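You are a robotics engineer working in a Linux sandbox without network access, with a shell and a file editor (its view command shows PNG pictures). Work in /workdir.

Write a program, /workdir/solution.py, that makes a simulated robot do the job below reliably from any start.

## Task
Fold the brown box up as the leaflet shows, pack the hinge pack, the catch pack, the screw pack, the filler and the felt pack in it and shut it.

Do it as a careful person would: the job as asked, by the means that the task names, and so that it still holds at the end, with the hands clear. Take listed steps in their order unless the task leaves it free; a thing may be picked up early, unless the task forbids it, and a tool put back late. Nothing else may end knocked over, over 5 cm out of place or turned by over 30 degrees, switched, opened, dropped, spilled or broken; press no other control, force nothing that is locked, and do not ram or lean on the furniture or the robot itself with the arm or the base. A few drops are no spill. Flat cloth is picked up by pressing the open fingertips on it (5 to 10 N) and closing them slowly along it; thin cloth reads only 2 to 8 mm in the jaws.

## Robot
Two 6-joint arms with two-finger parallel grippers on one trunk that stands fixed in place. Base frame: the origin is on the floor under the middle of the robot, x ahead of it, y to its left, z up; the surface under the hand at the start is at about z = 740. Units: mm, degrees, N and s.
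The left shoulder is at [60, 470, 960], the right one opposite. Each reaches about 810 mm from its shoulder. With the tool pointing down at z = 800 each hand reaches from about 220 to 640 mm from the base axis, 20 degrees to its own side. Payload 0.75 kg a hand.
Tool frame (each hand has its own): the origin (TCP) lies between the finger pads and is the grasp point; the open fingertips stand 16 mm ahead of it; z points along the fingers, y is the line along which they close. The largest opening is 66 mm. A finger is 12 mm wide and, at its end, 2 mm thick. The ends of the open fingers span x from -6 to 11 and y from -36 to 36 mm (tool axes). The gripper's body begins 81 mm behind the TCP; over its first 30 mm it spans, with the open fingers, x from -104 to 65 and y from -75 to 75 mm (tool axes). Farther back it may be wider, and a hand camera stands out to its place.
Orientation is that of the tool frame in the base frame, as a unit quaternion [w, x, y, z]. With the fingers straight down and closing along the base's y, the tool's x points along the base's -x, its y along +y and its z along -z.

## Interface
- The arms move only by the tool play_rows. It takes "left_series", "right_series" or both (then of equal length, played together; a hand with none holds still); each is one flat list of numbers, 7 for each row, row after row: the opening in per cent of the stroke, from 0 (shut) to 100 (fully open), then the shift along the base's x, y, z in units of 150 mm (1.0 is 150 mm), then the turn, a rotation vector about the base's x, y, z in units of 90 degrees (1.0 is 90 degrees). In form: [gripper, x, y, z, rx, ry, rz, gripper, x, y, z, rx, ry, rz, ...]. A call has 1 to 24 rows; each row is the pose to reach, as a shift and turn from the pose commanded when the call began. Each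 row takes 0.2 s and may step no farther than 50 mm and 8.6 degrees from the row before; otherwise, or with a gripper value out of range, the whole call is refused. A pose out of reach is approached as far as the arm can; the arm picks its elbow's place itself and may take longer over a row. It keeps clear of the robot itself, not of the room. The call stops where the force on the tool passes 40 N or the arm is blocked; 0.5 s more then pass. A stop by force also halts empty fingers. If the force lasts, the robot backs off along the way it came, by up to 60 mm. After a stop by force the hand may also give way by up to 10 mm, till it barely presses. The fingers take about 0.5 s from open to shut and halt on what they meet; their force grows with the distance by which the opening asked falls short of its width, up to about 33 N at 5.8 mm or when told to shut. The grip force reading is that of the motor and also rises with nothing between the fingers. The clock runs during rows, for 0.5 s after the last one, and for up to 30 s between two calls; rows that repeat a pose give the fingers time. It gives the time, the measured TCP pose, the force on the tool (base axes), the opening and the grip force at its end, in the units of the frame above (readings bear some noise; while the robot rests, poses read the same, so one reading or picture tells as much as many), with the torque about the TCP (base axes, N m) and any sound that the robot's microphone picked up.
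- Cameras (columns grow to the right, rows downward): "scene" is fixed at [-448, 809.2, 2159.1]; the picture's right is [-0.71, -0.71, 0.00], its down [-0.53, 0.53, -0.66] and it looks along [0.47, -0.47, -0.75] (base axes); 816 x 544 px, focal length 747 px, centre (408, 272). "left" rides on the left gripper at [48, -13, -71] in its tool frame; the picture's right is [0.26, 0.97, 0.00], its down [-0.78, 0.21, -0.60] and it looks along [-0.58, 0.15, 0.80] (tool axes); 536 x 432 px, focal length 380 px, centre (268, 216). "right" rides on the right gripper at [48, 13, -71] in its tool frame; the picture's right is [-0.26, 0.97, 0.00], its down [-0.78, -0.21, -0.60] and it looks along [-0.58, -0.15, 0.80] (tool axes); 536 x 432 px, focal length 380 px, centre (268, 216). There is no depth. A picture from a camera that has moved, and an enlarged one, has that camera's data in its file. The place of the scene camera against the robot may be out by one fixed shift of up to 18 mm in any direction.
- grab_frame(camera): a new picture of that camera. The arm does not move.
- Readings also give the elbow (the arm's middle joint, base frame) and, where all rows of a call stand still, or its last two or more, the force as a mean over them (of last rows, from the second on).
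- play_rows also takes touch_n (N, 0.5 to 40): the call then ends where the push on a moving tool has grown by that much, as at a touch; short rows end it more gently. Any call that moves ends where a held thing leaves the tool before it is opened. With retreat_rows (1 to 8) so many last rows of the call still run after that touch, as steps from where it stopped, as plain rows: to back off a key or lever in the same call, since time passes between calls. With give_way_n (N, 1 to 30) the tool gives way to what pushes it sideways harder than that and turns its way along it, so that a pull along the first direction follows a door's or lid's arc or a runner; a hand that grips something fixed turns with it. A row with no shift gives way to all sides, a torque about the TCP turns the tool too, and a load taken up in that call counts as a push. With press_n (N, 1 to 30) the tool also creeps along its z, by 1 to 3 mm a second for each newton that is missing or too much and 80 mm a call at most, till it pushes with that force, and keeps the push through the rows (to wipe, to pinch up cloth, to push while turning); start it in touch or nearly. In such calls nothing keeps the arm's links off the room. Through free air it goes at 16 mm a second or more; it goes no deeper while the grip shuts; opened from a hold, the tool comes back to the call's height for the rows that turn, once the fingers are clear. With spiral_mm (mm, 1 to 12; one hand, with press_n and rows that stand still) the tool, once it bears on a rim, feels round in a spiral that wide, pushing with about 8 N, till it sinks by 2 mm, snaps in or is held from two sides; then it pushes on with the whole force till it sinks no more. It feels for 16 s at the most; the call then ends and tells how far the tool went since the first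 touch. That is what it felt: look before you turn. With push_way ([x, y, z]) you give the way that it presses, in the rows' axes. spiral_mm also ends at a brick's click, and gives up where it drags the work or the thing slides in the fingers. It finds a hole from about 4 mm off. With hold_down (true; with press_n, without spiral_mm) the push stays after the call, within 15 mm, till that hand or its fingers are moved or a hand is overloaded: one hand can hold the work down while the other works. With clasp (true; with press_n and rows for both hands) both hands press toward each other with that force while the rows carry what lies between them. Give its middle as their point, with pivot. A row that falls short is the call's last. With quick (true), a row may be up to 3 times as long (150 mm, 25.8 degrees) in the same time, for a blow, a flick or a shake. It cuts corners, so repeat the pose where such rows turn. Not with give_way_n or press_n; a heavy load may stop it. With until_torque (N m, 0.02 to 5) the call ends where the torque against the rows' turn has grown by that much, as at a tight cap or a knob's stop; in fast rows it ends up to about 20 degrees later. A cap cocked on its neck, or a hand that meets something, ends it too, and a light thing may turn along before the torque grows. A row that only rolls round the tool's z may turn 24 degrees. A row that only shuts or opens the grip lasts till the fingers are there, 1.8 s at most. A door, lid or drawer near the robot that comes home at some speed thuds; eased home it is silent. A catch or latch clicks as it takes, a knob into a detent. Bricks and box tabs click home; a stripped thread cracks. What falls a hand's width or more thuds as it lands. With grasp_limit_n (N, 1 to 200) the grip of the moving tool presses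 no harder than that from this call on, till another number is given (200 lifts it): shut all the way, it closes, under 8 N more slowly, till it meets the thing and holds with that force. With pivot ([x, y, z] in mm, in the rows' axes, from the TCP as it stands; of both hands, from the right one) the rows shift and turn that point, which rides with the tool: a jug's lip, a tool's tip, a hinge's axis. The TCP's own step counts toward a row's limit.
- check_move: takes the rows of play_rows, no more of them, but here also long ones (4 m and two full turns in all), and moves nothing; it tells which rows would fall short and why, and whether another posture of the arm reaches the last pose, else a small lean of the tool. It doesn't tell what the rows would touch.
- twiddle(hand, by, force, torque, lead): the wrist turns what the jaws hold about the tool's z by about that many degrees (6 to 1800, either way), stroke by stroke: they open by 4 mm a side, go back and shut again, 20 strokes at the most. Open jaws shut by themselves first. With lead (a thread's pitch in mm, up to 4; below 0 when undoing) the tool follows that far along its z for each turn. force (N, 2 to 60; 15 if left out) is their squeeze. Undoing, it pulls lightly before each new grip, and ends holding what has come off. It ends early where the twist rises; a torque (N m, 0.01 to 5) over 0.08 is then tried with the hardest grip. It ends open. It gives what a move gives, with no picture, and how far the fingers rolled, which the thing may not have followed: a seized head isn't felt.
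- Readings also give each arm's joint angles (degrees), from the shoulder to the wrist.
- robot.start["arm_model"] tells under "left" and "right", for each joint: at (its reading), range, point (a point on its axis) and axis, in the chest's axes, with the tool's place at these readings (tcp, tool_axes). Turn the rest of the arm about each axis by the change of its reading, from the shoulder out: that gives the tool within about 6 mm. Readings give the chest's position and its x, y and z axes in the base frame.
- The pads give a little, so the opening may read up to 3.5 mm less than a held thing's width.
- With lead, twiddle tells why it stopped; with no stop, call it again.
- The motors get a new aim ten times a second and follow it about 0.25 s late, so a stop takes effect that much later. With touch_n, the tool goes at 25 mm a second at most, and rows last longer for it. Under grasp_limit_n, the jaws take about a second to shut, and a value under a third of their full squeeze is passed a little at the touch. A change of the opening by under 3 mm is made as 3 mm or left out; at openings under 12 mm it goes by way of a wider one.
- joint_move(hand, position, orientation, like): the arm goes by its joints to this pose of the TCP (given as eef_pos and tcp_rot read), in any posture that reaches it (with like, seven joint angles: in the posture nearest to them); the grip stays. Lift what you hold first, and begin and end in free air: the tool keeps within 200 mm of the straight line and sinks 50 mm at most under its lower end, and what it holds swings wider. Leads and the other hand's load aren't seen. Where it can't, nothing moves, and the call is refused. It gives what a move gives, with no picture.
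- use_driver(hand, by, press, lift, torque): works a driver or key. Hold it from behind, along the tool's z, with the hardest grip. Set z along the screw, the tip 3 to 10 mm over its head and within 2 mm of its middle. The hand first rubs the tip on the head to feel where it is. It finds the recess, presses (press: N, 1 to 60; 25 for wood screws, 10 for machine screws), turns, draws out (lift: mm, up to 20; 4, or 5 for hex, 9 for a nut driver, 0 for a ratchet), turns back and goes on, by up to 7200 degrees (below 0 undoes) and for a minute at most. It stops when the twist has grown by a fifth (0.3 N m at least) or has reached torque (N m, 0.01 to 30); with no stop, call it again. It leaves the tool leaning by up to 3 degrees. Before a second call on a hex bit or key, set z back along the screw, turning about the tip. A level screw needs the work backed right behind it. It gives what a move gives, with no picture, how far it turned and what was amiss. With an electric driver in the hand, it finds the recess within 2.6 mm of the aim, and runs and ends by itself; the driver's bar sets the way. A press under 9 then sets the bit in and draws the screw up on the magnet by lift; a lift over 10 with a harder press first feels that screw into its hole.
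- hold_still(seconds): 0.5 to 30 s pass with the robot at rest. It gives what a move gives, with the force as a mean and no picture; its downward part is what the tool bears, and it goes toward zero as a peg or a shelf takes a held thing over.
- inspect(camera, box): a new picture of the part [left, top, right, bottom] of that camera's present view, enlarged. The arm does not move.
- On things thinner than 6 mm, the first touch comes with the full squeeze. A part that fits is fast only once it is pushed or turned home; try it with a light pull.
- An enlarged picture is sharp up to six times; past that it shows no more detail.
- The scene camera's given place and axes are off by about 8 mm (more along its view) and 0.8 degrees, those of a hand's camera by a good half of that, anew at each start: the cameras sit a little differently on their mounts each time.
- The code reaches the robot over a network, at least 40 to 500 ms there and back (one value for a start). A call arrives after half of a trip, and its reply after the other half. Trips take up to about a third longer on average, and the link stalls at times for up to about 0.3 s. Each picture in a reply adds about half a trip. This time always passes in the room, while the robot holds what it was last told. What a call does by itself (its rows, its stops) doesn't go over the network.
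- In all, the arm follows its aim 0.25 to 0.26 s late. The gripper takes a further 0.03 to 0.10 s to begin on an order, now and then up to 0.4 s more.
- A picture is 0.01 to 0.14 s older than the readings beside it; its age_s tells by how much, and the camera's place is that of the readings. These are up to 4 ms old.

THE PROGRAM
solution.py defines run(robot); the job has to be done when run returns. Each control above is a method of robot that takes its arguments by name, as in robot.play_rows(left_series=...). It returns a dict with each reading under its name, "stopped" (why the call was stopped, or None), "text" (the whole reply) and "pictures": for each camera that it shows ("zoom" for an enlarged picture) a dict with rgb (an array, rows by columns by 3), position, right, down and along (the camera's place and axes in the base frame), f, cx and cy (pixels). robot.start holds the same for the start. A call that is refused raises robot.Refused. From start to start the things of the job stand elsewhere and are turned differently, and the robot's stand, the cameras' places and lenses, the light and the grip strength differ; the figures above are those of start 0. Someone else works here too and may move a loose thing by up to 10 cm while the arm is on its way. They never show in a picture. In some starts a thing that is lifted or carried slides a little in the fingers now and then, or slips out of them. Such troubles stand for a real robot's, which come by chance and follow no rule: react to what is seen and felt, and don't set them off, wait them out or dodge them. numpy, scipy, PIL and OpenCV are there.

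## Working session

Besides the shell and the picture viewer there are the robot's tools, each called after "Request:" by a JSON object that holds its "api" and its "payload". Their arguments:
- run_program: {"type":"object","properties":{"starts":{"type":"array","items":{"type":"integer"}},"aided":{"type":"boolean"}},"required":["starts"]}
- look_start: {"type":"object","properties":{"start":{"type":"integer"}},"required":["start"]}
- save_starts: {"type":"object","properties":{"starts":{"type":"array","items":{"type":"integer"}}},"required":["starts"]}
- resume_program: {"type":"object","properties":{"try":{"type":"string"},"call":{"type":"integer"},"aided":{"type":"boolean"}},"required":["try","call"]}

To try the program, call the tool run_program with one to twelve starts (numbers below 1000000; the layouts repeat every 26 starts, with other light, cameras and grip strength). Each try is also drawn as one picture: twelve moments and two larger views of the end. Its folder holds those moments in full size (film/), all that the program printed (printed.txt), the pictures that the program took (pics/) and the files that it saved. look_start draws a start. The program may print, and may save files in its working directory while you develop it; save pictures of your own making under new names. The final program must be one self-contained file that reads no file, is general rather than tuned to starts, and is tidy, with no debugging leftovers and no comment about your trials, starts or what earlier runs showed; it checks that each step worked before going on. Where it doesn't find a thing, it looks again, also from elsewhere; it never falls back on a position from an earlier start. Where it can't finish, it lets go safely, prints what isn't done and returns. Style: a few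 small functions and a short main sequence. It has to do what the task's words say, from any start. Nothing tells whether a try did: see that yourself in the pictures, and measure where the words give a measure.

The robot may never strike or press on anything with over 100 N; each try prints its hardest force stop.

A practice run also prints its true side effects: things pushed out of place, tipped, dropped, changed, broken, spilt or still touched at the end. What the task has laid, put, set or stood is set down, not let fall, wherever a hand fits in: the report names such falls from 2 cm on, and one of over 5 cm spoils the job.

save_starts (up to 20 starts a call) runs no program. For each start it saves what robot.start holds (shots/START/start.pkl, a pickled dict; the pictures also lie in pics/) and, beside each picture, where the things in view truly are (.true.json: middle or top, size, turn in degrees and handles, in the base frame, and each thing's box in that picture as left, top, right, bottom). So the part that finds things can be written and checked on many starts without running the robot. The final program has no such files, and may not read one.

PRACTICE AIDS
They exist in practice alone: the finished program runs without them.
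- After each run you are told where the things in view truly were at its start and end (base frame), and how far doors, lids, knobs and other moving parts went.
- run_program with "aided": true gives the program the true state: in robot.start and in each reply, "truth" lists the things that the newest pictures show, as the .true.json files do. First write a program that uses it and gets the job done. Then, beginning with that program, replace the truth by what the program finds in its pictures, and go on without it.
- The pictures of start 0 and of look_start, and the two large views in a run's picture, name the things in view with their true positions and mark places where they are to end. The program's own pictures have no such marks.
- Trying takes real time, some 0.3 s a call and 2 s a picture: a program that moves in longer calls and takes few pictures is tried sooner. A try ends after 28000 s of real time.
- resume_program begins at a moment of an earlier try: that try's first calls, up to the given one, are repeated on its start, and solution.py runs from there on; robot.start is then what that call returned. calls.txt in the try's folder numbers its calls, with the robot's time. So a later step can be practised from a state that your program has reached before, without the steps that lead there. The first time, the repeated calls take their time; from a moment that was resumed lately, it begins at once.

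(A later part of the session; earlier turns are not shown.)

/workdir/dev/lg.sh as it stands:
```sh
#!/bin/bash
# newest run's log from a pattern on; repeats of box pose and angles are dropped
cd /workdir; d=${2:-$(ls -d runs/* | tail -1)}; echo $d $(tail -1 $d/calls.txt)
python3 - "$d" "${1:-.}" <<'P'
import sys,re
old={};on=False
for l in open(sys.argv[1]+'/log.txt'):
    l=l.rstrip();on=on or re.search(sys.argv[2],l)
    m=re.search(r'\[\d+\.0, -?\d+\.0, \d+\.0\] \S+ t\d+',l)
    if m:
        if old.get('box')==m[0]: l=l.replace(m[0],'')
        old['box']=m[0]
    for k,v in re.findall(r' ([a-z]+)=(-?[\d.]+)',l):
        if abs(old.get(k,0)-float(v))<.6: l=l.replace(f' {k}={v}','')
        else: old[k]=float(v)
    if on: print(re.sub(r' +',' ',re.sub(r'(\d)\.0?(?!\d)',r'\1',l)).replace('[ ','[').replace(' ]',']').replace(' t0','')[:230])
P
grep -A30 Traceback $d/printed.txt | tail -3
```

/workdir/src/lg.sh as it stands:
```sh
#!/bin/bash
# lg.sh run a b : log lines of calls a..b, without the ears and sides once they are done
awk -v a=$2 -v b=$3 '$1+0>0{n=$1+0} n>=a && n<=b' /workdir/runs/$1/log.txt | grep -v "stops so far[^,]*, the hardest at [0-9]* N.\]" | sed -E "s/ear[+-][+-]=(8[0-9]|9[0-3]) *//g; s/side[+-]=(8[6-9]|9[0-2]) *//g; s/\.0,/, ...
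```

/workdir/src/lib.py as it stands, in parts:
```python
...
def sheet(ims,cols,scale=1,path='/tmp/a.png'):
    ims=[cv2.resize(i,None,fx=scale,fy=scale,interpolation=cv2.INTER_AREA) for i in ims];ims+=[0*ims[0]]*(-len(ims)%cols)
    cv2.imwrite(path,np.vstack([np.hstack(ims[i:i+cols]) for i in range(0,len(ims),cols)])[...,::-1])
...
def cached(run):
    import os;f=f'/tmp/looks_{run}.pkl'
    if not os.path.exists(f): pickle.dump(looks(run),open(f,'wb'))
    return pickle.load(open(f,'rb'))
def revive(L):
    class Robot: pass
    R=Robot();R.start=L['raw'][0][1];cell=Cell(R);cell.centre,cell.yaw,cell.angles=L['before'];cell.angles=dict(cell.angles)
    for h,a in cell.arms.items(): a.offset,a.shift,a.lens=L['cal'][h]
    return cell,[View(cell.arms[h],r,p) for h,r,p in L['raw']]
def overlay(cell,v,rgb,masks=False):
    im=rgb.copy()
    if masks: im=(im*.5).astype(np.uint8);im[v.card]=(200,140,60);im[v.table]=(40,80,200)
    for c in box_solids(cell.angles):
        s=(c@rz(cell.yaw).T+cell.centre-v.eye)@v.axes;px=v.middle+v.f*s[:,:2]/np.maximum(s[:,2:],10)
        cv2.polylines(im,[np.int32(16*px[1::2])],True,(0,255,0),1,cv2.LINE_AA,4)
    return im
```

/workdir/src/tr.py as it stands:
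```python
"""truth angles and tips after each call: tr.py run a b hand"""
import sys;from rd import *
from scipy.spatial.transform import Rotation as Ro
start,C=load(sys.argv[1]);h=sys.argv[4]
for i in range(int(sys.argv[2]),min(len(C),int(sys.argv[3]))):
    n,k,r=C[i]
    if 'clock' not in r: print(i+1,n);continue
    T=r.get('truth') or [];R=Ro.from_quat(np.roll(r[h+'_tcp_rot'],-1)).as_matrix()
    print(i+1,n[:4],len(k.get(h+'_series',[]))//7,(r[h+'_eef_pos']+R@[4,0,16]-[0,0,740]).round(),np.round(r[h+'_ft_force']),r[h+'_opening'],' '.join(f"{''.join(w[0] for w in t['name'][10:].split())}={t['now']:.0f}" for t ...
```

```bash
cd /workdir/src && python3 tr.py 051_start0 749 759 right | cut -c1-80; python3 tr.py 051_start0 769 778 right | cut -c1-80; for s in 1 4 7 12; do n=$(grep "STEP fold the flap" ../runs/051_start$s/log.txt | head -1 | cut -d' ' -f1); echo start $s; ./lg.sh 051_start$s $((n+1)) $((n+14)) 130 | grep -v wing.....$ | head -8;  python3 tr.py 051_start$s $((n+3)) $((n+12)) left | cut -c1-70; done
```

```text
750 play 1 [398. 112.  12.] [-3. -5.  2.] 0.0 rlw=100 llw=98 lf=1 rbe=86 lbe=87 
751 play 9 [397. 115.   2.] [ 2.  2. 20.] 0.0 rlw=100 llw=98 lf=1 rbe=86 lbe=87 
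752 play 6 [397. 115.   2.] [ 1. -0. 23.] 0.0 lf=1 rlw=100 llw=98 rbe=86 lbe=87 
753 play 1 [397. 115.   2.] [ 2.  1. 23.] 0.0 lf=1 rlw=100 llw=98 rbe=86 lbe=87 
754 play 1 [397. 115.   2.] [ 1. -0. 22.] 0.0 lf=1 rlw=100 llw=98 rbe=86 lbe=87 
755 play 13 [397. 116.   2.] [ -5. -17.  23.] 0.0 lf=1 rlw=100 llw=98 rbe=86 lbe
756 play 3 [397. 116.   2.] [ -5. -17.  23.] 0.0 lf=7 rlw=100 llw=98 rbe=86 lbe=
757 play 7 [394. 119.   2.] [ 2.  3. 23.] 0.0 lf=3 llw=98 rlw=100 rbe=86 lbe=87 
758 play 12 [393. 119.   2.] [-2. -2.  4.] 0.0 lf=3 llw=98 rlw=100 lbe=87 rbe=86
759 play 2 [396. 124.  20.] [ 2.  4. -4.] 14.1 lf=3 rlw=100 llw=98 rbe=86 lbe=87
770 play 1 [397. 109.  12.] [ 4.  4. -2.] 0.0 rlw=100 llw=98 lf=3 rbe=86 lbe=87 
771 play 9 [401. 109.   2.] [-6. -7. 24.] 0.0 rlw=100 llw=98 lf=3 rbe=86 lbe=87 
772 play 6 [401. 108.   2.] [-6. -8. 26.] 0.0 lf=3 rlw=100 llw=98 rbe=86 lbe=87 
773 play 1 [401. 109.   2.] [ -6. -10.  26.] 0.0 lf=3 rlw=100 llw=98 rbe=86 lbe=
774 play 13 [402. 109.   2.] [ -3. -15.  24.] 0.0 lf=3 rlw=100 llw=98 rbe=86 lbe
775 play 3 [392. 116.   2.] [-1. -2. 17.] 0.0 lf=13 llw=98 rlw=100 lbe=87 rbe=86
776 play 7 [400. 111.   2.] [ 0.  1. 25.] 0.0 lf=2 rlw=100 llw=98 rbe=86 lbe=87 
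777 play 12 [393. 115.   2.] [ 0.  0. 19.] 0.0 lf=2 llw=98 rlw=100 lbe=87 rbe=86
778 play 13 [396. 114.   2.] [-3. -1. 22.] 0.0 lf=2 rlw=100 llw=98 rbe=86 lbe=87
start 1
645 hold l tip [6.2 -256.3 3.9] err [1.2 -1.3 0.9] F [-2. 5. 22.] op 0.0 23.5 [395, 141] 179.0 wing+=99 wing-=98 flap=1 
646 play 6 [ 406. -114.   17.] [-2.  5. 25.] 0.0 lf=1 llw=99 rlw=98 lb
647 play 1 [ 406. -114.   17.] [-2.  4. 24.] 0.0 lf=1 llw=99 rlw=98 lb
648 play 1 [ 406. -114.   17.] [-2.  4. 25.] 0.0 lf=1 llw=99 rlw=98 lb
649 play 1 [ 406. -114.   17.] [-2.  3. 25.] 0.0 lf=1 llw=99 rlw=98 lb
650 play 13 [ 406. -114.   17.] [-2. 14. 24.] 0.0 llw=99 rlw=98 lbe=86
651 play 3 [ 406. -114.   17.] [-1. 15. 26.] 0.0 lf=10 llw=99 rlw=98 l
652 play 7 [ 407. -114.   17.] [ 1.  1. 24.] 0.0 lf=2 llw=99 rlw=98 lb
653 play 12 [ 407. -114.   17.] [-1. 14. 24.] 0.0 lf=2 llw=99 rlw=98 l
654 play 13 [ 407. -114.   17.] [-2.  6. 24.] 0.0 lf=50 llw=99 rlw=98 
start 4
529 hold l tip [4.9 -255.6 2.7] err [-0.1 -0.6 -0.3] F [-1. -2. 20.] op 0.0 21.7 [395, 146] -180.0 t1 wing+=100 wing-=97 flap=1 ba
534 flap r tip [-14.6 -390.5 0.1] err [0.4 2.5 0.8] F [-5. -17. 2.] op 66.0 0.2 [395, 146] -180.0 t1 wing+=100 wing-=97 back=1 
535 flap r tip [-14.5 -390.4 7.3] err [0.5 2.1 -0.9] F [0. -16. -2.] op 66.0 0.2 [395, 146] -180.0 t1 flap=10 wing+=100 wing-=97 b
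530 play 6 [ 408. -109.   10.] [-1.  1. 22.] 0.0 lf=1 llw=100 rlw=97 b
531 play 1 [ 408. -109.   10.] [-0.  2. 21.] 0.0 lf=1 llw=100 rlw=97 b
532 play 1 [ 408. -109.   10.] [-1.  3. 20.] 0.0 lf=1 llw=100 rlw=97 b
533 play 1 [ 408. -109.   10.] [-1.  2. 23.] 0.0 lf=1 llw=100 rlw=97 b
534 play 13 [ 408. -109.   10.] [-2. 10. 24.] 0.0 llw=100 rlw=97 bw=1 
535 play 3 [ 408. -109.   10.] [-0. 14. 21.] 0.0 lf=10 llw=100 rlw=97 
536 play 7 [ 405. -111.   10.] [ 2. -3. 23.] 0.0 lf=2 llw=100 rlw=97 r
537 play 12 [ 405. -111.   10.] [-2. 11. 22.] 0.0 lf=2 llw=100 rlw=97 
538 play 13 [ 405. -111.   10.] [ 1.  0. 21.] 0.0 lf=17 llw=100 rlw=97
start 7
521 hold l tip [7.6 -255.3 3.5] err [2.6 -0.3 0.5] F [0. -3. 19.] op 0.0 25.7 [399, 141] 180.0 wing+=100 wing-=96 flap=1 
521 play 9 [ 416. -114.   15.] [ 0. -3. 19.] 0.0 llw=100 rlw=96 lf=1 l
522 play 6 [ 416. -114.   15.] [ 0. -2. 21.] 0.0 lf=1 llw=100 rlw=96 l
523 play 1 [ 416. -114.   15.] [ 0. -1. 22.] 0.0 lf=1 llw=100 rlw=96 l
524 play 1 [ 416. -114.   15.] [ 0. -1. 22.] 0.0 lf=1 llw=100 rlw=96 l
525 play 1 [ 416. -114.   15.] [ 0.  0. 22.] 0.0 lf=1 llw=100 rlw=96 l
526 play 13 [ 416. -114.   15.] [-1. 12. 21.] 0.0 lf=1 llw=100 rlw=96 
527 play 3 [ 417. -114.   15.] [-1. 11. 22.] 0.0 lf=10 llw=100 rlw=96 
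528 play 7 [ 417. -114.   15.] [ 2. -1. 22.] 0.0 lf=3 llw=100 rlw=96 l
529 play 12 [ 417. -113.   15.] [-2. 13. 23.] 0.0 lf=2 llw=100 rlw=96 
start 12
544 hold l tip [4.3 -255.5 3.4] err [-0.7 -0.5 0.4] F [0. 0. 23.] op 0.0 23.2 [401, 142] 179.0 t1 wing+=99 wing-=96 flap=1 back=1 
549 flap r tip [-12.6 -393.5 -0.1] err [2.4 -0.5 0.6] F [-3. -20. 4.] op 66.2 0.1 [401, 142] 179.0 t1 flap=1 wing+=99 wing-=96 bac
550 flap r tip [-12.6 -393.2 5.3] err [2.4 -0.7 -2.9] F [1. -20. -2.] op 66.2 0.2 [401, 142] 179.0 t1 flap=8 wing+=99 wing-=96 bac
551 flap r tip [-14.5 -406.2 3.7] err [0.5 -2.3 -1.5] F [3. 3. -3.] op 65.9 0.1 [401, 143] 180.0 t1 flap=3 wing+=99 wing-=96 back=
552 flap r tip [-12.8 -393. -0. ] err [2.2 -0. 0.7] F [-5. -19. 6.] op 66.2 0.2 [401, 143] 180.0 t1 flap=3 wing+=99 wing-=96 back=
553 flap r tip [-13.1 -377.4 33.5] err [1.9 0.4 -1.9] F [2. -6. -2.] op 65.9 0.1 [401, 143] 180.0 t1 flap=52 wing+=99 wing-=96 bac
554 flap r tip [-14.8 -400. 22.9] err [0.2 -0.7 -1.3] F [3. 3. -2.] op 65.9 0.1 [401, 143] 180.0 t1 flap=23 wing+=99 wing-=96 back
544 play 9 [ 397. -121.    8.] [ 0.  0. 23.] 0.0 llw=99 rlw=96 lf=1 bw
545 play 6 [ 397. -121.    8.] [ 0.  1. 25.] 0.0 lf=1 llw=99 rlw=96 bw
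546 play 1 [ 397. -121.    8.] [-0.  2. 24.] 0.0 lf=1 llw=99 rlw=96 bw
547 play 1 [ 397. -121.    8.] [-0.  2. 24.] 0.0 lf=1 llw=99 rlw=96 bw
548 play 1 [ 397. -121.    8.] [ 0.  2. 24.] 0.0 lf=1 llw=99 rlw=96 bw
549 play 15 [ 397. -121.    8.] [-3. 13. 26.] 0.0 lf=1 llw=99 rlw=96 b
550 play 3 [ 397. -121.    8.] [-2. 15. 23.] 0.0 lf=8 llw=99 rlw=96 bw
551 play 7 [ 397. -121.    8.] [-1.  2. 24.] 0.0 lf=3 llw=99 rlw=96 bw
552 play 14 [ 398. -120.    8.] [-1. 12. 24.] 0.0 lf=3 llw=99 rlw=96 b
```

```bash
cd /workdir/src && for s in 1 2 4 7 9 12 14; do echo "== $s"; grep "TROUBLE\|STOPPED" ../runs/051_start$s/log.txt | cut -c1-130;  grep -c "STEP move the box" ../runs/051_start$s/log.txt; grep "STEP fold" ../runs/051_start$s/log.txt | sed 's/.*fold the //' | tr -d "() '" | paste -sd' '; done
```

```text
== 1
90 TROUBLE move the hinge pack aside the hinge pack is not between the fingers
357 TROUBLE roll the front wall stopped in row 8 (left hand): the held thing left the tool; the commanded pose is now the measured
404 TROUBLE roll the front wall stopped in row 14 (right hand): the force on the tool passed its limit at 40 N (the readings are f
9
side,1 side,-1 ear,1,-1 ear,-1,-1 ear,-1,1 ear,1,1 wing,-1 wing,-1 wing,1 flap
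== 2
79 TROUBLE move the catch pack aside stopped in row 1 (right hand): the held thing left the tool; the commanded pose is now the me
394 TROUBLE roll the front wall stopped in row 6 (left hand): the held thing left the tool; the commanded pose is now the measured
421 TROUBLE roll the front wall stopped in row 7 (left hand): the held thing left the tool; the commanded pose is now the measured
460 TROUBLE roll the front wall stopped in row 8 (left hand): the held thing left the tool; the commanded pose is now the measured
486 TROUBLE roll the front wall stopped in row 8 (left hand): the held thing left the tool; the commanded pose is now the measured
STOPPED could not roll the front wall
7
side,1 side,-1 ear,1,-1 ear,-1,-1 ear,-1,1 ear,1,1
== 4
630 TROUBLE pack the filler the filler is not between the fingers
9
side,1 side,-1 ear,1,-1 ear,-1,-1 ear,-1,1 ear,1,1 wing,-1 wing,1 flap
== 7
76 TROUBLE move the felt pack aside the felt pack is not between the fingers
7
side,1 side,-1 ear,1,-1 ear,-1,-1 ear,-1,1 ear,1,1 wing,-1 wing,1 flap
== 9
162 TROUBLE fold the ('side', 1) stopped in row 4 (left hand): the force on the tool passed its limit at 40 N (the readings are fr
427 TROUBLE roll the front wall the rolled wall is not between the fingers
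460 TROUBLE roll the front wall stopped in row 4 (left hand): the force on the tool passed its limit at 44 N (the readings are fro
473 TROUBLE move the box the front wall is not between the fingers
487 TROUBLE move the box the front wall is not between the fingers
502 TROUBLE move the box the front wall is not between the fingers
516 TROUBLE move the box the front wall is not between the fingers
STOPPED the box is not to be made out
9
side,1 side,1 side,-1 side,-1 ear,1,-1 ear,-1,-1 ear,-1,1 ear,1,1
== 12
10
side,1 side,-1 ear,1,-1 ear,-1,-1 ear,-1,1 ear,1,1 wing,-1 wing,1 flap
== 14
153 TROUBLE move the box stopped in row 11 (left hand): the force on the tool passed its limit at 40 N (the readings are from afte
STOPPED could not move the box
6
```

```bash
cd /workdir/src && ./lg.sh 051_start9 148 163 150; python3 tr.py 051_start9 152 163 left | cut -c1-70;  ./lg.sh 051_start9 163 260 150 | grep -v "side.*op 30\|side.*op 29"; ./lg.sh 051_start1 500 600 140 | grep -v "wing.*op 30\|wing.*op 29"
```

```text
152 LOOK 294 0.02 [409.5 -2.2] 1.5 | true [408, -5] -179.0 
152 STEP fold the ('side', 1)
156 hold l tip [-3.7 -20.6 3.7] err [1.3 -0.6 0.7] F [-0. -3. 21.] op 0.0 16.3 [408, -5] -179.0 
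161 ('side', 1) r tip [153.9 -49.9 4.3] err [-1.1 0.1 5. ] F [20. 3. -3.] op 66.0 0.1 [408, -5] -179.0 side+=5
ODD 315.5 ['stops so far: 1, the hardest at 40 N', 'stopped in row 4 (left hand): the force on the tool passed its limit at 40 N (the readings are fro
162 TROUBLE fold the ('side', 1) stopped in row 4 (left hand): the force on the tool passed its limit at 40 N (the readings are from after the stop); 
153 play 16 [398. -30. 129.] [-3.  2.  2.] 66.0 
154 play 5 [396. -35.  16.] [-2.  2.  1.] 0.0 
155 play 1 [396. -35.  14.] [ 0. -1.  2.] 0.0 
156 play 10 [398. -34.   4.] [ 0. -3. 21.] 0.0 
157 play 6 [398. -34.   4.] [-2. -0. 22.] 0.0 
158 play 1 [398. -34.   4.] [-1.  0. 23.] 0.0 
159 play 1 [398. -34.   3.] [-2.  0. 23.] 0.0 
160 play 1 [398. -34.   3.] [-3.  2. 24.] 0.0 
161 play 13 [398. -34.   3.] [-15.   5.  25.] 0.0 ls=5
162 play 4 [400. -34.   4.] [-1.  1.  2.] 0.0 
163 play 2 [405. -36.  19.] [ 2. -2. -3.] 14.0 
171 LOOK 328 0.02 [407.8 -3.2] 1.0 | true [405, -6] -179.0 
171 STEP fold the ('side', 1)
175 hold l tip [-4.6 -21.2 3.4] err [0.4 -1.2 0.4] F [1. 2. 30.] op 0.0 15.4 [406, -7] -179.0 
180 ('side', 1) r tip [154.2 -52.2 1.1] err [-0.8 -2.2 1.8] F [17. 0. -1.] op 66.0 0.0 [406, -7] -180.0 side+=1
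181 ('side', 1) r tip [152.7 -52.8 10.7] err [-1.6 -2.8 1.1] F [21. 4. -3.] op 66.0 0.4 [406, -7] -180.0 side+=12
182 ('side', 1) r tip [163.3 -50.7 4. ] err [-2.5 -0.7 -1.9] F [-6. -2. 2.] op 66.0 0.1 [406, -7] -180.0 side+=1
183 ('side', 1) r tip [153.6 -51.1 2. ] err [-1.4 -1.1 2.7] F [20. 2. -3.] op 66.0 0.2 [406, -7] -180.0 side+=3
184 ('side', 1) r tip [135.7 -52.9 38.8] err [-1.1 -2.9 -2.9] F [11. 4. -2.] op 66.0 0.0 [405, -8] 180.0 side+=49
185 ('side', 1) r tip [158.1 -52. 26.3] err [-2.4 -2. -1.3] F [-6. -3. 1.] op 66.0 0.0 [405, -8] 180.0 side+=22
190 hold l tip [-19.1 40.2 3.8] err [0.9 0.2 0.8] F [-2. 2. 20.] op 0.0 15.3 [405, -8] 180.0 side+=22
191 ('side', 1) r tip [159.7 -47.9 1.5] err [-3.3 -2.9 -4.8] F [-5. -3. 2.] op 66.0 0.0 [405, -8] 180.0 side+=22
192 ('side', 1) r tip [129.1 -46.1 32.6] err [-0.1 -1.1 -1.7] F [10. 5. -4.] op 66.0 0.0 [405, -8] 180.0 side+=56
196 ('side', 1) r tip [63.5 -48.1 24.8] err [0.8 -3.1 -0.5] F [6. -1. 12.] op 31.2 2.5 [405, -9] 180.0 side+=148 ear+-=-30 ear++=-30
197 ('side', 1) r tip [63.1 -48. 23.9] err [0.4 -3. -1.4] F [6. 0. 10.] op 31.2 2.4 [405, -9] 180.0 side+=149 ear+-=-35 ear++=-35
198 ('side', 1) r tip [62.2 -48.1 22.6] err [-0.5 -3.1 -2.7] F [6. -1. 10.] op 31.2 2.9 [405, -9] 180.0 side+=151 ear+-=-44 ear++=-44
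199 ('side', 1) r tip [61.1 -47.8 20.8] err [-1.6 -2.8 -4.4] F [6. 1. 9.] op 31.2 2.6 [405, -9] 180.0 side+=154 ear+-=-54 ear++=-54
200 ('side', 1) r tip [60.9 -47.8 20.5] err [-1.8 -2.8 -4.8] F [6. 0. 8.] op 31.2 2.7 [405, -9] 180.0 side+=154 ear+-=-56 ear++=-56
209 LOOK 408 0.03 [406.2 -6.8] 0.2 ear++=-28 ear+-=-28 | true [405, -9] 180.0 ear+-=-29 ear++=-29
209 STEP move the box
212 slid l tip [-2.8 53.8 6.8] err [-3.3 -1.1 0.7] F [-7. 3. 14.] op 0.0 16.5 [409, -7] 180.0 ear++=-29
212 slid r tip [-4.7 -226.3 4.5] err [-4.7 -1.6 -1.3] F [-10. -6. 18.] op 0.0 14.4 [409, -7] 180.0 ear++=-29
213 insist l tip [-1.4 54.3 7.1] err [-1.9 -0.6 0.9] F [-9. 3. 15.] op 0.0 15.6 [410, -7] 180.0 ear++=-29
213 insist r tip [-3.4 -226.2 4.6] err [-3.4 -1.5 -1.2] F [-9. -3. 16.] op 0.0 13.9 [410, -7] 180.0 ear++=-29
214 insist l tip [0.3 54.7 6.9] err [-0.2 -0.2 0.7] F [-7. 1. 13.] op 0.0 16.2 [412, -7] 180.0 ear++=-29
214 insist r tip [-1.7 -225.6 4.8] err [-1.7 -0.9 -1.1] F [-8. -3. 13.] op 0.0 14.6 [412, -7] 180.0 ear++=-29
220 LOOK 430 0.03 [414.2 -4.5] 0.3 ear++=-28 ear+-=-28 | true [412, -7] 180.0 ear+-=-29 ear++=-29
220 STEP fold the ('side', -1)
223 hold r tip [19.4 -0.5 1.4] err [-0.6 -0.5 -1.6] F [-2. -3. 26.] op 0.0 15.5 [412, -6] 180.0 ear+-=-29 ear++=-29
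228 ('side', -1) l tip [-152.7 23. 1.7] err [2.3 -2. 2.4] F [-11. 1. -3.] op 66.0 0.5 [412, -6] 180.0 ear+-=-29 ear++=-29
229 ('side', -1) l tip [-152.5 22.9 7.9] err [1.9 -2.1 -1.7] F [-12. -1. -4.] op 66.0 0.3 [412, -6] 180.0 side-=7 ear+-=-29 ear++=-29
230 ('side', -1) l tip [-165.2 23.9 6.6] err [0.6 -1.1 0.7] F [2. -3. -2.] op 66.0 0.0 [412, -6] 180.0 ear+-=-29 ear++=-29
231 ('side', -1) l tip [-152.6 23.5 1.7] err [2.4 -1.5 2.4] F [-13. 5. -2.] op 66.0 0.3 [412, -6] 180.0 ear+-=-29 ear++=-29
232 ('side', -1) l tip [-128.2 27.5 40.1] err [8.6 2.5 -1.6] F [0. 0. -2.] op 66.0 0.1 [412, -6] 180.0 side-=9 ear+-=-29 ear++=-29
233 ('side', -1) l tip [-160. 23.4 28.4] err [0.5 -1.6 0.8] F [1. -3. -3.] op 66.0 0.0 [412, -6] 180.0 side-=9 ear+-=-29 ear++=-29
238 hold r tip [19.2 -41.4 1.7] err [-0.8 -1.4 -1.3] F [-4. -4. 21.] op 0.0 16.0 [414, -3] 180.0 side-=9 ear+-=-29 ear++=-29
239 ('side', -1) l tip [-162. 44.7 6.3] err [1. -0.3 -0. ] F [-1. 2. 2.] op 66.0 0.0 [414, -3] 180.0 side-=9 ear+-=-29 ear++=-29
240 ('side', -1) l tip [-142.6 46.1 27.8] err [-13.3 1.1 -6.5] F [-11. 4. -2.] op 66.0 0.0 [415, -3] 180.0 side-=32 ear+-=-29 ear++=-29
257 LOOK 508 0.03 [424. -3.2] -1.1 ear++=-28 ear+-=-28 side-=10 | true [422, -5] 179.0 ear+-=-29
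257 STEP move the box
260 slid l tip [0.9 55.8 7.5] err [0.4 0.8 1.3] F [6. -1. 5.] op 0.0 15.6 [415, -6] 179.0 ear++=-29 side-=20
260 slid r tip [0.1 -224.7 5.2] err [0.1 0. -0.6] F [5. 1. 4.] op 0.0 14.8 [415, -6] 179.0 ear++=-29 side-=20
500 up 35 r tip [-2.3 -320.3 149.3] err [-2.3 0.9 -2.7] F [-0. 6. -8.] op 1.9 33.0 [395, 3] 179.0 flap=9 back=25 inner=89 front=90 top=90
501 up 45 r tip [-2. -291.5 185.1] err [-2. 0.2 -2.7] F [1. 3. -7.] op 1.9 33.2 [395, 2] 179.0 flap=9 back=34 inner=89 front=90 top=90
502 up 55 r tip [-1.2 -256.8 215.3] err [-1.2 -0.3 -2.7] F [-2. 2. -6.] op 1.9 32.9 [395, 2] 180.0 flap=9 back=44 inner=89 front=90 top=90
503 up 70 r tip [-1.5 -194.6 249. ] err [-1.5 0.6 -1.8] F [-3. -1. -7.] op 1.9 32.8 [395, 2] 180.0 flap=9 back=60 inner=89 front=90 top=90
504 up 80 r tip [-1.3 -148.5 262.1] err [-1.3 -0.3 -1.2] F [-5. -3. -6.] op 1.9 33.3 [395, 2] 180.0 flap=1 back=73 inner=89 front=90 top=90
505 up 90 r tip [-1.5 -100.1 266. ] err [-1.5 -0.8 -1.6] F [-5. -6. -8.] op 1.9 32.8 [395, 2] 180.0 flap=-9 back=85 inner=89 front=90 top=90
506 down 70 r tip [-0.9 -193.9 249.5] err [-0.9 1.3 -1.2] F [2. 4. -4.] op 1.9 32.6 [395, 2] 180.0 flap=9 back=64 inner=89 front=90 top=90
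507 down 55 r tip [-0.6 -256. 216.6] err [-0.6 0.5 -1.4] F [4. 6. -5.] op 1.9 32.7 [395, 2] 180.0 flap=10 back=50 inner=89 front=90 top=90
508 down 40 r tip [-0.6 -306.5 170.4] err [-0.6 0.8 -0.1] F [3. 5. -3.] op 1.9 33.5 [395, 2] 180.0 flap=10 back=37 inner=89 front=90 top=90
509 down 25 r tip [-1. -343.5 111.7] err [-1. 0.4 0.2] F [2. 6. -2.] op 1.9 32.8 [395, 2] 180.0 flap=10 back=23 inner=89 front=90 top=90
510 down 15 r tip [-1.5 -359.1 67.9] err [-1.5 0.6 0.9] F [-1. 6. 1.] op 1.9 33.1 [395, 2] 179.0 flap=13 back=13 inner=89 front=90 top=90
511 down 12 r tip [-1.8 -362.2 54.3] err [-1.8 1. 1.7] F [-1. 6. 2.] op 1.9 33.4 [395, 2] 179.0 flap=16 back=10 inner=89 front=90 top=90
514 laid r tip [-1.6 -405.4 96.9] err [-1.6 0.6 -0.6] F [-0. 0. -2.] op 49.6 0.0 [395, 2] 179.0 back=12 inner=89 front=90 top=90
518 hold r tip [-1.4 -189.7 3.2] err [-1.4 0.3 0.2] F [-1. -1. 15.] op 0.0 25.3 [395, 2] 179.0 inner=89 front=90 top=90
519 flat r tip [-1.3 -189.7 3.1] err [-1.3 0.3 0.1] F [-1. -2. 16.] op 0.0 24.8 [395, 2] 179.0 inner=89 front=90 top=90
520 rest r tip [-1.3 -188.2 123.1] err [-1.3 1.8 0.1] F [-0. -1. -2.] op 0.0 25.3 [395, 2] 179.0 inner=89 front=90 top=90 
526 LOOK 985 0.1 [402. 6.8] 0.1 front=92 top=90 inner=90 | true [395, 2] 179.0 lid=-1 top=90 front=90 inner=89 
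526 STEP move the box
530 pinched l tip [-0.3 97.8 26.5] err [-0.3 -0.2 1.5] F [1. 1. 10.] op 8.4 32.7 [395, 1] 179.0 inner=90 front=90 top=90 
531 dragged l tip [1.1 98. 26.3] err [1.1 -0. 1.3] F [4. -2. -2.] op 8.4 33.0 [400, 139] 179.0 inner=90 front=90 top=90 
539 LOOK 1010 0.07 [405.5 145.2] 0.0 front=92 top=90 inner=90 | true [400, 140] 179.0 top=89 front=90 inner=90 lid=-2
539 STEP fold the ('wing', -1)
542 hold l tip [27. -234.9 3.9] err [2. 0.1 0.9] F [3. -1. 19.] op 0.0 26.0 [399, 140] 179.0 t1 back=1 
547 ('wing', -1) r tip [-141.6 -263.6 -2.9] err [0.4 -1.6 -2.2] F [-15. 2. -3.] op 66.1 0.5 [400, 141] 179.0 t1 wing-=2 back=1 
548 ('wing', -1) r tip [-141.1 -263.6 2.9] err [0.4 -1.6 -5.3] F [-16. -1. -4.] op 66.1 0.1 [400, 141] 179.0 t1 wing-=9 back=1 
549 ('wing', -1) r tip [-154.4 -262.8 4.3] err [-1.5 -0.8 -0.9] F [2. 2. -2.] op 65.9 0.0 [400, 141] 179.0 t1 wing-=1 back=1 
550 ('wing', -1) r tip [-141.4 -264. -3.7] err [0.6 -2. -3. ] F [-18. -2. -2.] op 66.1 0.1 [400, 141] 179.0 t1 back=1 
551 ('wing', -1) r tip [-127.6 -264.1 30. ] err [-0.7 -2.1 -5.2] F [-6. 2. -4.] op 65.9 0.2 [401, 141] 179.0 t1 wing-=48 back=1 
552 ('wing', -1) r tip [-149.6 -262.6 23.7] err [-1.4 -0.6 -0.3] F [2. 3. -2.] op 65.9 0.1 [401, 141] 179.0 t1 wing-=21 back=1 
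553 ('wing', -1) r tip [-151.4 -264.4 5.4] err [-1.4 -2.4 -0.9] F [-2. -2. 2.] op 65.9 0.0 [401, 141] 179.0 t1 wing-=21 back=1 
554 ('wing', -1) r tip [-126.1 -263.2 23.3] err [-5.6 -1.2 -3.6] F [-7. -1. -3.] op 65.9 0.4 [401, 141] 179.0 t1 wing-=50 back=1 
570 LOOK 1072 0.09 [406.5 146. ] -0.1 front=92 top=90 inner=90 wing-=122 | true [401, 140] 179.0 top=89 front=90 inner=90 wing-=98
570 STEP fold the ('wing', -1)
573 hold l tip [26.3 -235.4 3.7] err [1.3 -0.4 0.7] F [-1. 3. 21.] op 0.0 25.6 [401, 139] 179.0 wing-=98 
578 ('wing', -1) r tip [-150.2 -264.4 6.9] err [-0.2 -2.4 0.6] F [-1. -1. 1.] op 65.9 0.0 [401, 139] 179.0 wing-=98 
579 ('wing', -1) r tip [-116.4 -262.8 27.7] err [4.1 -0.8 0.8] F [-0. -0. -2.] op 65.9 0.1 [401, 139] 179.0 wing-=98 
595 LOOK 1120 0.08 [407. 145.5] -0.1 front=92 top=90 inner=90 wing-=100 | true [401, 140] 179.0 top=89 front=90 inner=90 flap=1 wing-=98
595 STEP move the box
```

```bash
cd /workdir/src && cat > /tmp/w1.py <<'E'
exec(open('/workdir/src/lib.py').read())
L,raw=cached('051_start0')
ims=[]
for l in L:
    if l['call'] in (606,793):
        cell,V=revive(l);cell.centre,cell.yaw,cell.angles=l['after']
        ims+=[overlay(cell,v,r[2]['rgb']) for v,r in zip(V,l['raw'])]
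sheet(ims,2,1.3)
E
time python3 /tmp/w1.py
```

```text
real	0m58.020s
user	0m59.029s
sys	0m2.839s
```

View /tmp/a.png

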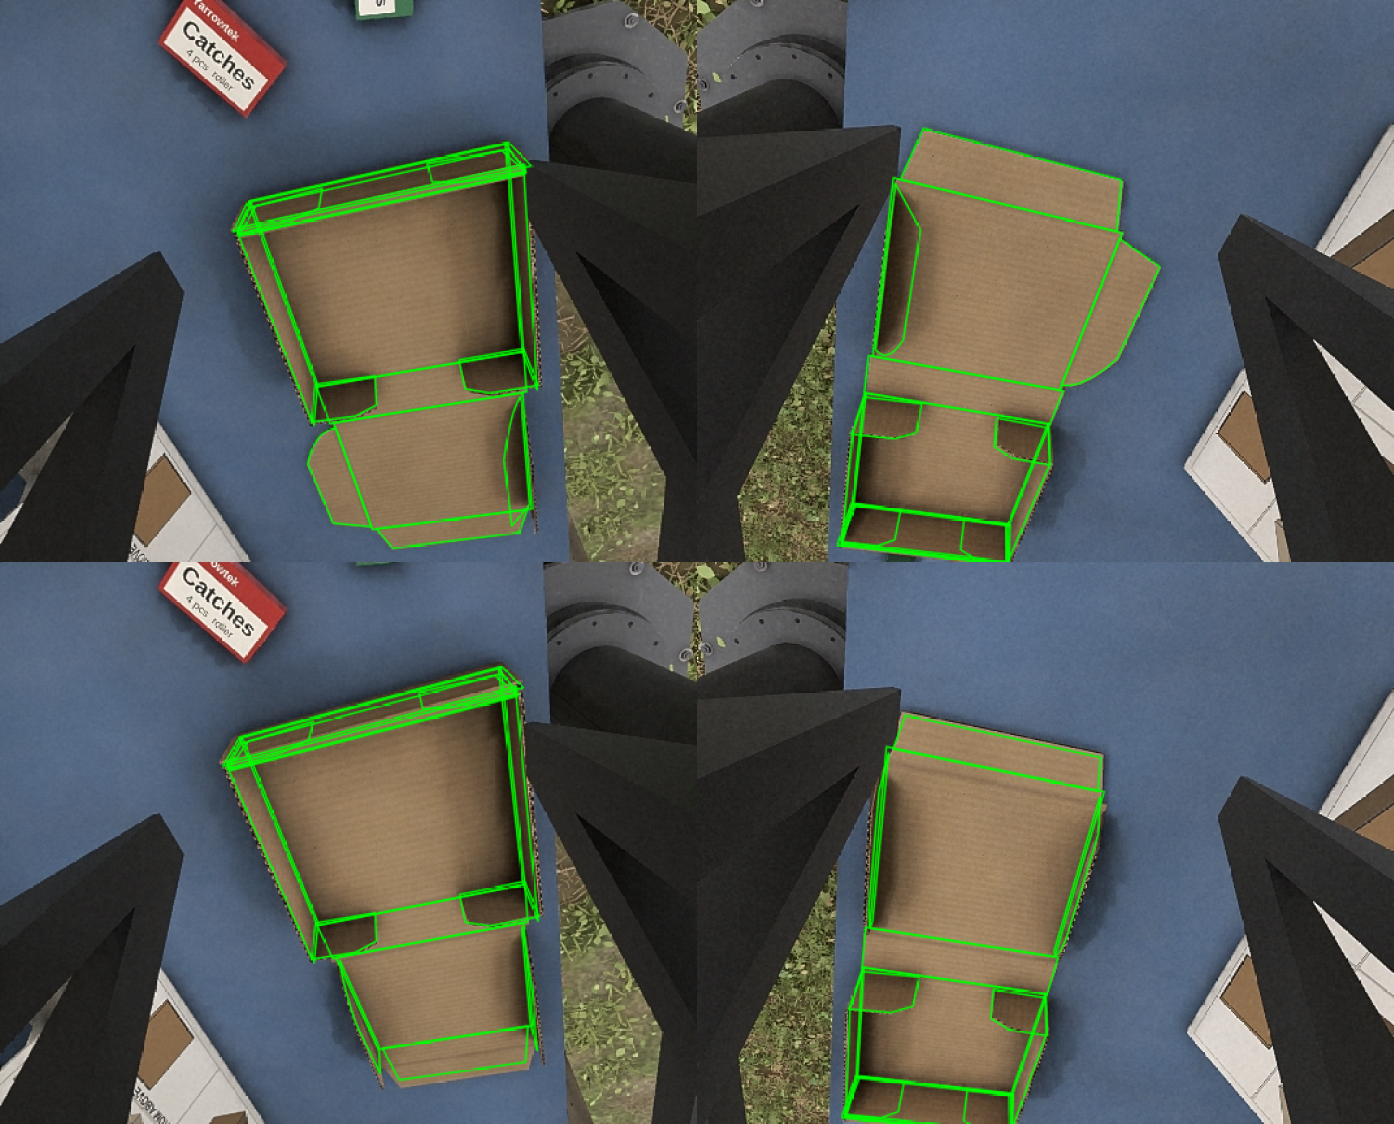

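```bash
cd /workdir/src && ./lg.sh 051_start9 385 428 150; echo; for s in 4 7 12; do n=$(grep "STEP roll" ../runs/051_start$s/log.txt | head -1 | cut -d' ' -f1); ./lg.sh 051_start$s $((n+20)) $((n+45)) 150 | grep "roll 1[25]\|low\|closed\|insist\|eased\|pressed\|squeezed\|heard"; done
```

```text
386 LOOK 790 0.02 [405. -5.2] 0.3 | true [403, -8] 180.0 
386 STEP roll the front wall
391 hold r tip [-0.1 -45. 1.5] err [-0.1 -0. -1.5] F [-5. -8. 22.] op 0.0 15.5 [403, -7] 180.0 
394 front l tip [2.6 212.4 2.2] err [2.6 -0.1 2.9] F [-0. 15. -1.] op 66.0 0.1 [403, -7] 180.0 front=1 
395 front l tip [3.7 211.2 17. ] err [3.7 -0.4 1.2] F [3. 7. -2.] op 66.0 0.2 [404, -7] 180.0 inner=3 top=4 front=4 
396 front l tip [-0.8 222.7 8.4] err [-0.8 -0.6 -0.5] F [3. -1. -3.] op 66.0 0.1 [404, -7] 180.0 inner=1 top=1 
397 front l tip [1.7 211.4 3. ] err [1.7 -1.1 3.7] F [1. 4. -3.] op 66.0 0.1 [404, -7] 180.0 inner=1 top=1 front=1 
399 front l tip [1.6 127.3 90. ] err [1.6 1.1 0.9] F [-3. 4. 1.] op 66.0 0.1 [404, -7] 180.0 inner=6 top=7 front=70 
400 front l tip [-2.4 220.4 32.2] err [-2.4 -0.2 0. ] F [-0. -1. 2.] op 66.0 0.1 [404, -7] 180.0 inner=1 top=1 front=32 
401 under l tip [-2.1 202.6 4.9] err [-2.1 2.6 -2.1] F [-1. 0. 2.] op 0.0 14.1 [404, -7] 180.0 front=25 
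402 front l tip [0.3 106. 87.5] err [0.3 2. -0.5] F [-2. 4. 2.] op 0.0 14.0 [404, -7] 180.0 inner=4 top=4 front=86 
403 roll 25 l tip [0.8 94.9 83.2] err [0.8 -1.8 3.1] F [-3. 5. 5.] op 16.6 0.1 [404, -7] 180.0 inner=12 top=15 front=90 
404 roll 50 l tip [0.6 94. 71.4] err [0.6 -2.1 2.6] F [-2. 3. 6.] op 43.4 1.1 [404, -7] 180.0 inner=13 top=37 front=90 
405 roll 75 l tip [0.3 88.8 59.4] err [0.3 -1.1 0.2] F [-2. 3. 4.] op 50.2 0.1 [404, -7] 180.0 top=63 inner=12 front=90 
406 roll 100 l tip [0.5 85.5 46.3] err [0.5 2.3 -1.2] F [-4. 4. 6.] op 46.3 0.0 [404, -7] 180.0 top=90 inner=12 front=90 
407 roll 125 l tip [0.6 84.6 33.4] err [0.6 0.4 1.2] F [0. -2. 7.] op 46.5 0.3 [404, -7] 180.0 top=98 inner=26 front=90 
408 roll 150 l tip [-0.9 91.2 15.5] err [-0.9 -3.1 0.6] F [1. -3. 4.] op 46.8 1.5 [404, -7] 180.0 front=90 inner=49 top=98 
411 low l tip [-1.4 95.9 9.7] err [-1.4 -2.1 -0.3] F [-1. -1. 1.] op 44.7 1.6 [404, -7] 180.0 front=90 inner=58 top=98 
412 closed l tip [-2.4 93.5 10.9] err [-2.4 -4.5 0.9] F [-3. 1. 4.] op 23.1 20.2 [403, -6] 180.0 inner=72 front=89 top=91 
415 low l tip [-2.1 96.7 5.7] err [-2.1 -1.3 -2.3] F [-1. -1. 1.] op 36.7 1.3 [403, -6] 180.0 front=89 inner=66 top=94 
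416 closed l tip [-3.3 97.2 5.7] err [-3.3 -0.8 -2.3] F [-3. 3. 5.] op 19.2 19.4 [402, -4] 180.0 inner=89 front=89 top=79 
419 insist l tip [-0.7 97.8 4.6] err [-0.7 -0.2 -2.4] F [-1. 0. 5.] op 36.4 0.6 [402, -4] 180.0 front=88 inner=81 top=78 
420 insist l tip [-0.8 98. 4.7] err [-0.8 0. -2.3] F [-2. 1. 1.] op 36.9 1.5 [402, -4] 180.0 front=88 inner=81 top=78 
421 insist l tip [-0.8 98. 4.7] err [-0.8 0. -2.3] F [-0. -0. 0.] op 36.9 1.3 [402, -4] 180.0 front=88 inner=81 top=78 
422 insist l tip [-0.8 97.8 4.7] err [-0.8 -0.2 -2.3] F [-1. -2. 1.] op 36.7 0.8 [402, -4] 180.0 front=88 inner=81 top=78 
423 insist l tip [-0.8 97.8 4.6] err [-0.8 -0.2 -2.4] F [0. -1. 1.] op 36.7 0.8 [402, -4] 180.0 front=88 inner=80 top=78 
424 insist l tip [-0.9 97.9 4.7] err [-0.9 -0.1 -2.3] F [-0. 0. -1.] op 36.9 1.6 [402, -4] 180.0 front=88 inner=80 top=78 
425 low l tip [-0.8 97.5 4.6] err [-0.8 -0.5 -2.4] F [0. -1. 2.] op 36.9 1.2 [402, -4] 180.0 front=88 inner=80 top=78 
426 closed l tip [-1.3 98.8 4.5] err [-1.3 0.8 -2.5] F [-3. 2. 6.] op 16.4 19.8 [402, -4] 180.0 front=89 inner=97 top=74 
427 eased l tip [-1.2 99.1 4.5] err [-1.2 1.1 -2.5] F [-2. -1. 10.] op 16.1 12.4 [402, -4] 180.0 front=89 inner=98 top=74 
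427 TROUBLE roll the front wall the rolled wall is not between the fingers

335 roll 125 l tip [0.8 85.6 32.8] err [0.8 1.3 0.6] F [-0. 2. 6.] op 47.4 0.0 [404, -3] 180.0 top=98 inner=25 front=90 
336 roll 150 l tip [1.6 91.4 17.1] err [1.6 -2.9 2.2] F [1. -3. 5.] op 45.0 1.0 [404, -3] 180.0 inner=47 front=90 top=98 
339 insist l tip [0.9 96. 10.1] err [0.9 -2. 0.1] F [1. -3. 4.] op 45.3 0.9 [404, -3] 180.0 front=90 inner=56 top=98 
340 low l tip [0.8 96. 10.3] err [0.8 -2. 0.3] F [-3. -0. 1.] op 45.3 2.1 [404, -3] 180.0 front=90 inner=56 top=98 
341 closed l tip [-0.2 93.4 10.8] err [-0.2 -4.6 0.8] F [-2. 1. 6.] op 23.2 27.9 [403, -2] 180.0 inner=70 front=89 top=92 
344 low l tip [-0.3 96. 7.4] err [-0.3 -2. -0.6] F [-2. -1. 1.] op 36.3 1.2 [403, -2] 180.0 front=89 inner=63 top=96 
345 closed l tip [0.2 99. 7.2] err [0.2 1. -0.8] F [-5. 6. 12.] op 13.9 27.8 [403, -1] 180.0 front=90 inner=103 top=70 
348 low l tip [1.9 99.6 5.5] err [1.9 1.6 -1.5] F [-0. 1. 1.] op 36.3 0.0 [404, -2] 180.0 front=90 inner=99 top=80 
ODD 699.1 ['heard: click, click']
349 closed l tip [2.4 101.2 5.3] err [2.4 3.2 -1.7] F [-1. 2. 6.] op 8.4 27.8 [404, -2] 180.0 front=90 inner=99 top=81 
350 eased l tip [2.4 101.2 5.3] err [2.4 3.2 -1.7] F [-2. 2. 6.] op 8.7 14.2 [404, -2] 180.0 front=90 inner=99 top=81 
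356 pressed r tip [-75.2 97. 58. ] err [-1.2 0. -0. ] F [0. 2. 30.] op 0.0 23.2 [404, -2] 180.0 front=90 inner=93 top=88 
357 squeezed l tip [2.7 101. 5. ] err [2.7 3. -2. ] F [-1. 4. 2.] op 8.4 27.9 [404, -2] 180.0 inner=89 front=90 top=92 
358 squeezed l tip [2.2 100.6 5.1] err [2.2 2.6 -1.9] F [-2. 1. 1.] op 20.1 0.1 [404, -2] 180.0 inner=85 front=90 top=94 
359 squeezed l tip [2.1 100.7 5.1] err [2.1 2.7 -1.9] F [-2. 3. 1.] op 8.4 27.6 [404, -3] 179.0 inner=86 front=90 top=95 
heard heard: click, click
331 roll 125 l tip [-0.9 86. 32.4] err [-0.9 1.8 0.2] F [-1. 3. 5.] op 47.4 0.1 [410, -12] 180.0 top=98 inner=26 front=90 
332 roll 150 l tip [-1.5 89.7 19.7] err [-1.5 -4.6 4.8] F [2. -3. 4.] op 47.4 0.8 [410, -12] 180.0 inner=42 front=90 top=98 
335 insist l tip [-1.9 95.1 12. ] err [-1.9 -2.9 2. ] F [0. -2. 4.] op 44.8 0.6 [410, -12] 180.0 front=90 inner=54 top=98 
336 insist l tip [-1.9 95.3 11.7] err [-1.9 -2.7 1.7] F [1. -2. 3.] op 44.8 1.4 [410, -12] 180.0 front=90 inner=55 top=98 
337 low l tip [-1.9 95.6 11.6] err [-1.9 -2.4 1.6] F [-0. -1. 3.] op 44.8 0.7 [410, -12] 180.0 front=90 inner=55 top=98 
338 closed l tip [-2.5 96.1 12.5] err [-2.5 -1.9 2.5] F [-4. 2. 7.] op 18.2 32.4 [410, -11] 180.0 inner=87 front=89 top=80 
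341 insist l tip [-2.3 98.7 5.6] err [-2.3 0.7 -2.4] F [-1. 1. 2.] op 35.8 0.6 [410, -11] 180.0 front=89 inner=80 top=82 
342 insist l tip [-2.5 99. 5.2] err [-2.5 1. -2.8] F [-0. 0. 1.] op 35.8 0.6 [410, -11] 180.0 front=89 inner=80 top=83 
343 insist l tip [-3.2 99.7 5.2] err [-3.2 1.7 -2.8] F [-1. 1. -0.] op 35.8 1.4 [410, -11] 180.0 front=89 inner=81 top=83 
344 insist l tip [-3.2 99.4 5.2] err [-3.2 1.4 -2.8] F [0. 0. 1.] op 35.8 1.0 [410, -11] 180.0 front=89 inner=80 top=83 
345 insist l tip [-3.2 99.2 5.3] err [-3.2 1.2 -2.7] F [-4. 1. -1.] op 35.8 1.2 [410, -11] 180.0 front=89 inner=80 top=83 
346 insist l tip [-3.4 98.9 5.6] err [-3.4 0.9 -2.4] F [-2. -2. 0.] op 35.8 0.2 [410, -11] 180.0 front=89 inner=80 top=83 
347 low l tip [-3.1 98.4 5.3] err [-3.1 0.4 -2.7] F [-0. -1. 2.] op 35.8 0.9 [410, -11] 180.0 front=88 inner=79 top=83 
348 closed l tip [-2.3 101.5 4.9] err [-2.3 3.5 -3.1] F [0. 1. 8.] op 8.0 33.0 [410, -11] 180.0 front=90 inner=110 top=70 
349 eased l tip [-2.3 101.5 4.9] err [-2.3 3.5 -3.1] F [-4. 4. 4.] op 8.6 15.3 [410, -11] 180.0 front=90 inner=110 top=70 
ODD 747.8 ['heard: click, click']
353 pressed r tip [-73.4 97.6 58.1] err [0.6 0.6 0.1] F [-0. -1. 32.] op 0.0 26.2 [410, -11] 180.0 front=90 inner=99 top=82 
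354 squeezed l tip [-1.9 101.3 4.5] err [-1.9 3.3 -3.5] F [1. 0. 2.] op 8.3 33.0 [410, -11] 180.0 front=90 inner=98 top=83 
355 squeezed l tip [-2. 101.3 4.4] err [-2. 3.3 -3.6] F [0. 1. 0.] op 20.2 0.1 [410, -11] 180.0 front=90 inner=86 top=93 
354 roll 125 l tip [2.1 84.9 34.3] err [2.1 0.6 2.1] F [1. -1. 7.] op 44.8 0.3 [412, -7] 178.0 top=98 inner=24 front=90 
355 roll 150 l tip [-0.2 91. 17.4] err [-0.2 -3.3 2.5] F [2. -4. 4.] op 45.1 1.2 [412, -7] 178.0 inner=46 front=90 top=98 
358 low l tip [-1.6 96.7 9.5] err [-1.6 -1.3 -0.5] F [-2. 0. 1.] op 45.5 1.9 [412, -7] 178.0 front=90 inner=57 top=98 
359 closed l tip [-1. 101. 10.2] err [-1. 3. 0.2] F [-4. 4. 11.] op 8.1 30.0 [413, -6] 178.0 front=90 inner=110 top=70 
360 eased l tip [-1.1 101. 10.1] err [-1.1 3. 0.1] F [-3. 3. 8.] op 8.5 12.9 [413, -6] 178.0 front=90 inner=109 top=71 
ODD 790.1 ['heard: click, click']
367 pressed r tip [-73.3 96. 56.8] err [0.7 -1. -1.2] F [-0. 0. 28.] op 0.0 24.3 [413, -6] 178.0 front=90 inner=97 top=83 
368 squeezed l tip [-0.6 100.5 8.9] err [-0.6 2.5 -1.1] F [-1. 1. 9.] op 8.1 29.7 [413, -6] 178.0 front=90 inner=90 top=90 
369 squeezed l tip [-0.7 100.7 7.9] err [-0.7 2.7 -2.1] F [1. -1. -0.] op 20.4 0.1 [413, -6] 178.0 front=90 inner=88 top=91 
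370 squeezed l tip [-1. 100.9 7.9] err [-1. 2.9 -2.1] F [-2. 2. -1.] op 8.1 30.2 [413, -6] 178.0 inner=89 front=90 top=92 
heard heard: click, click
```

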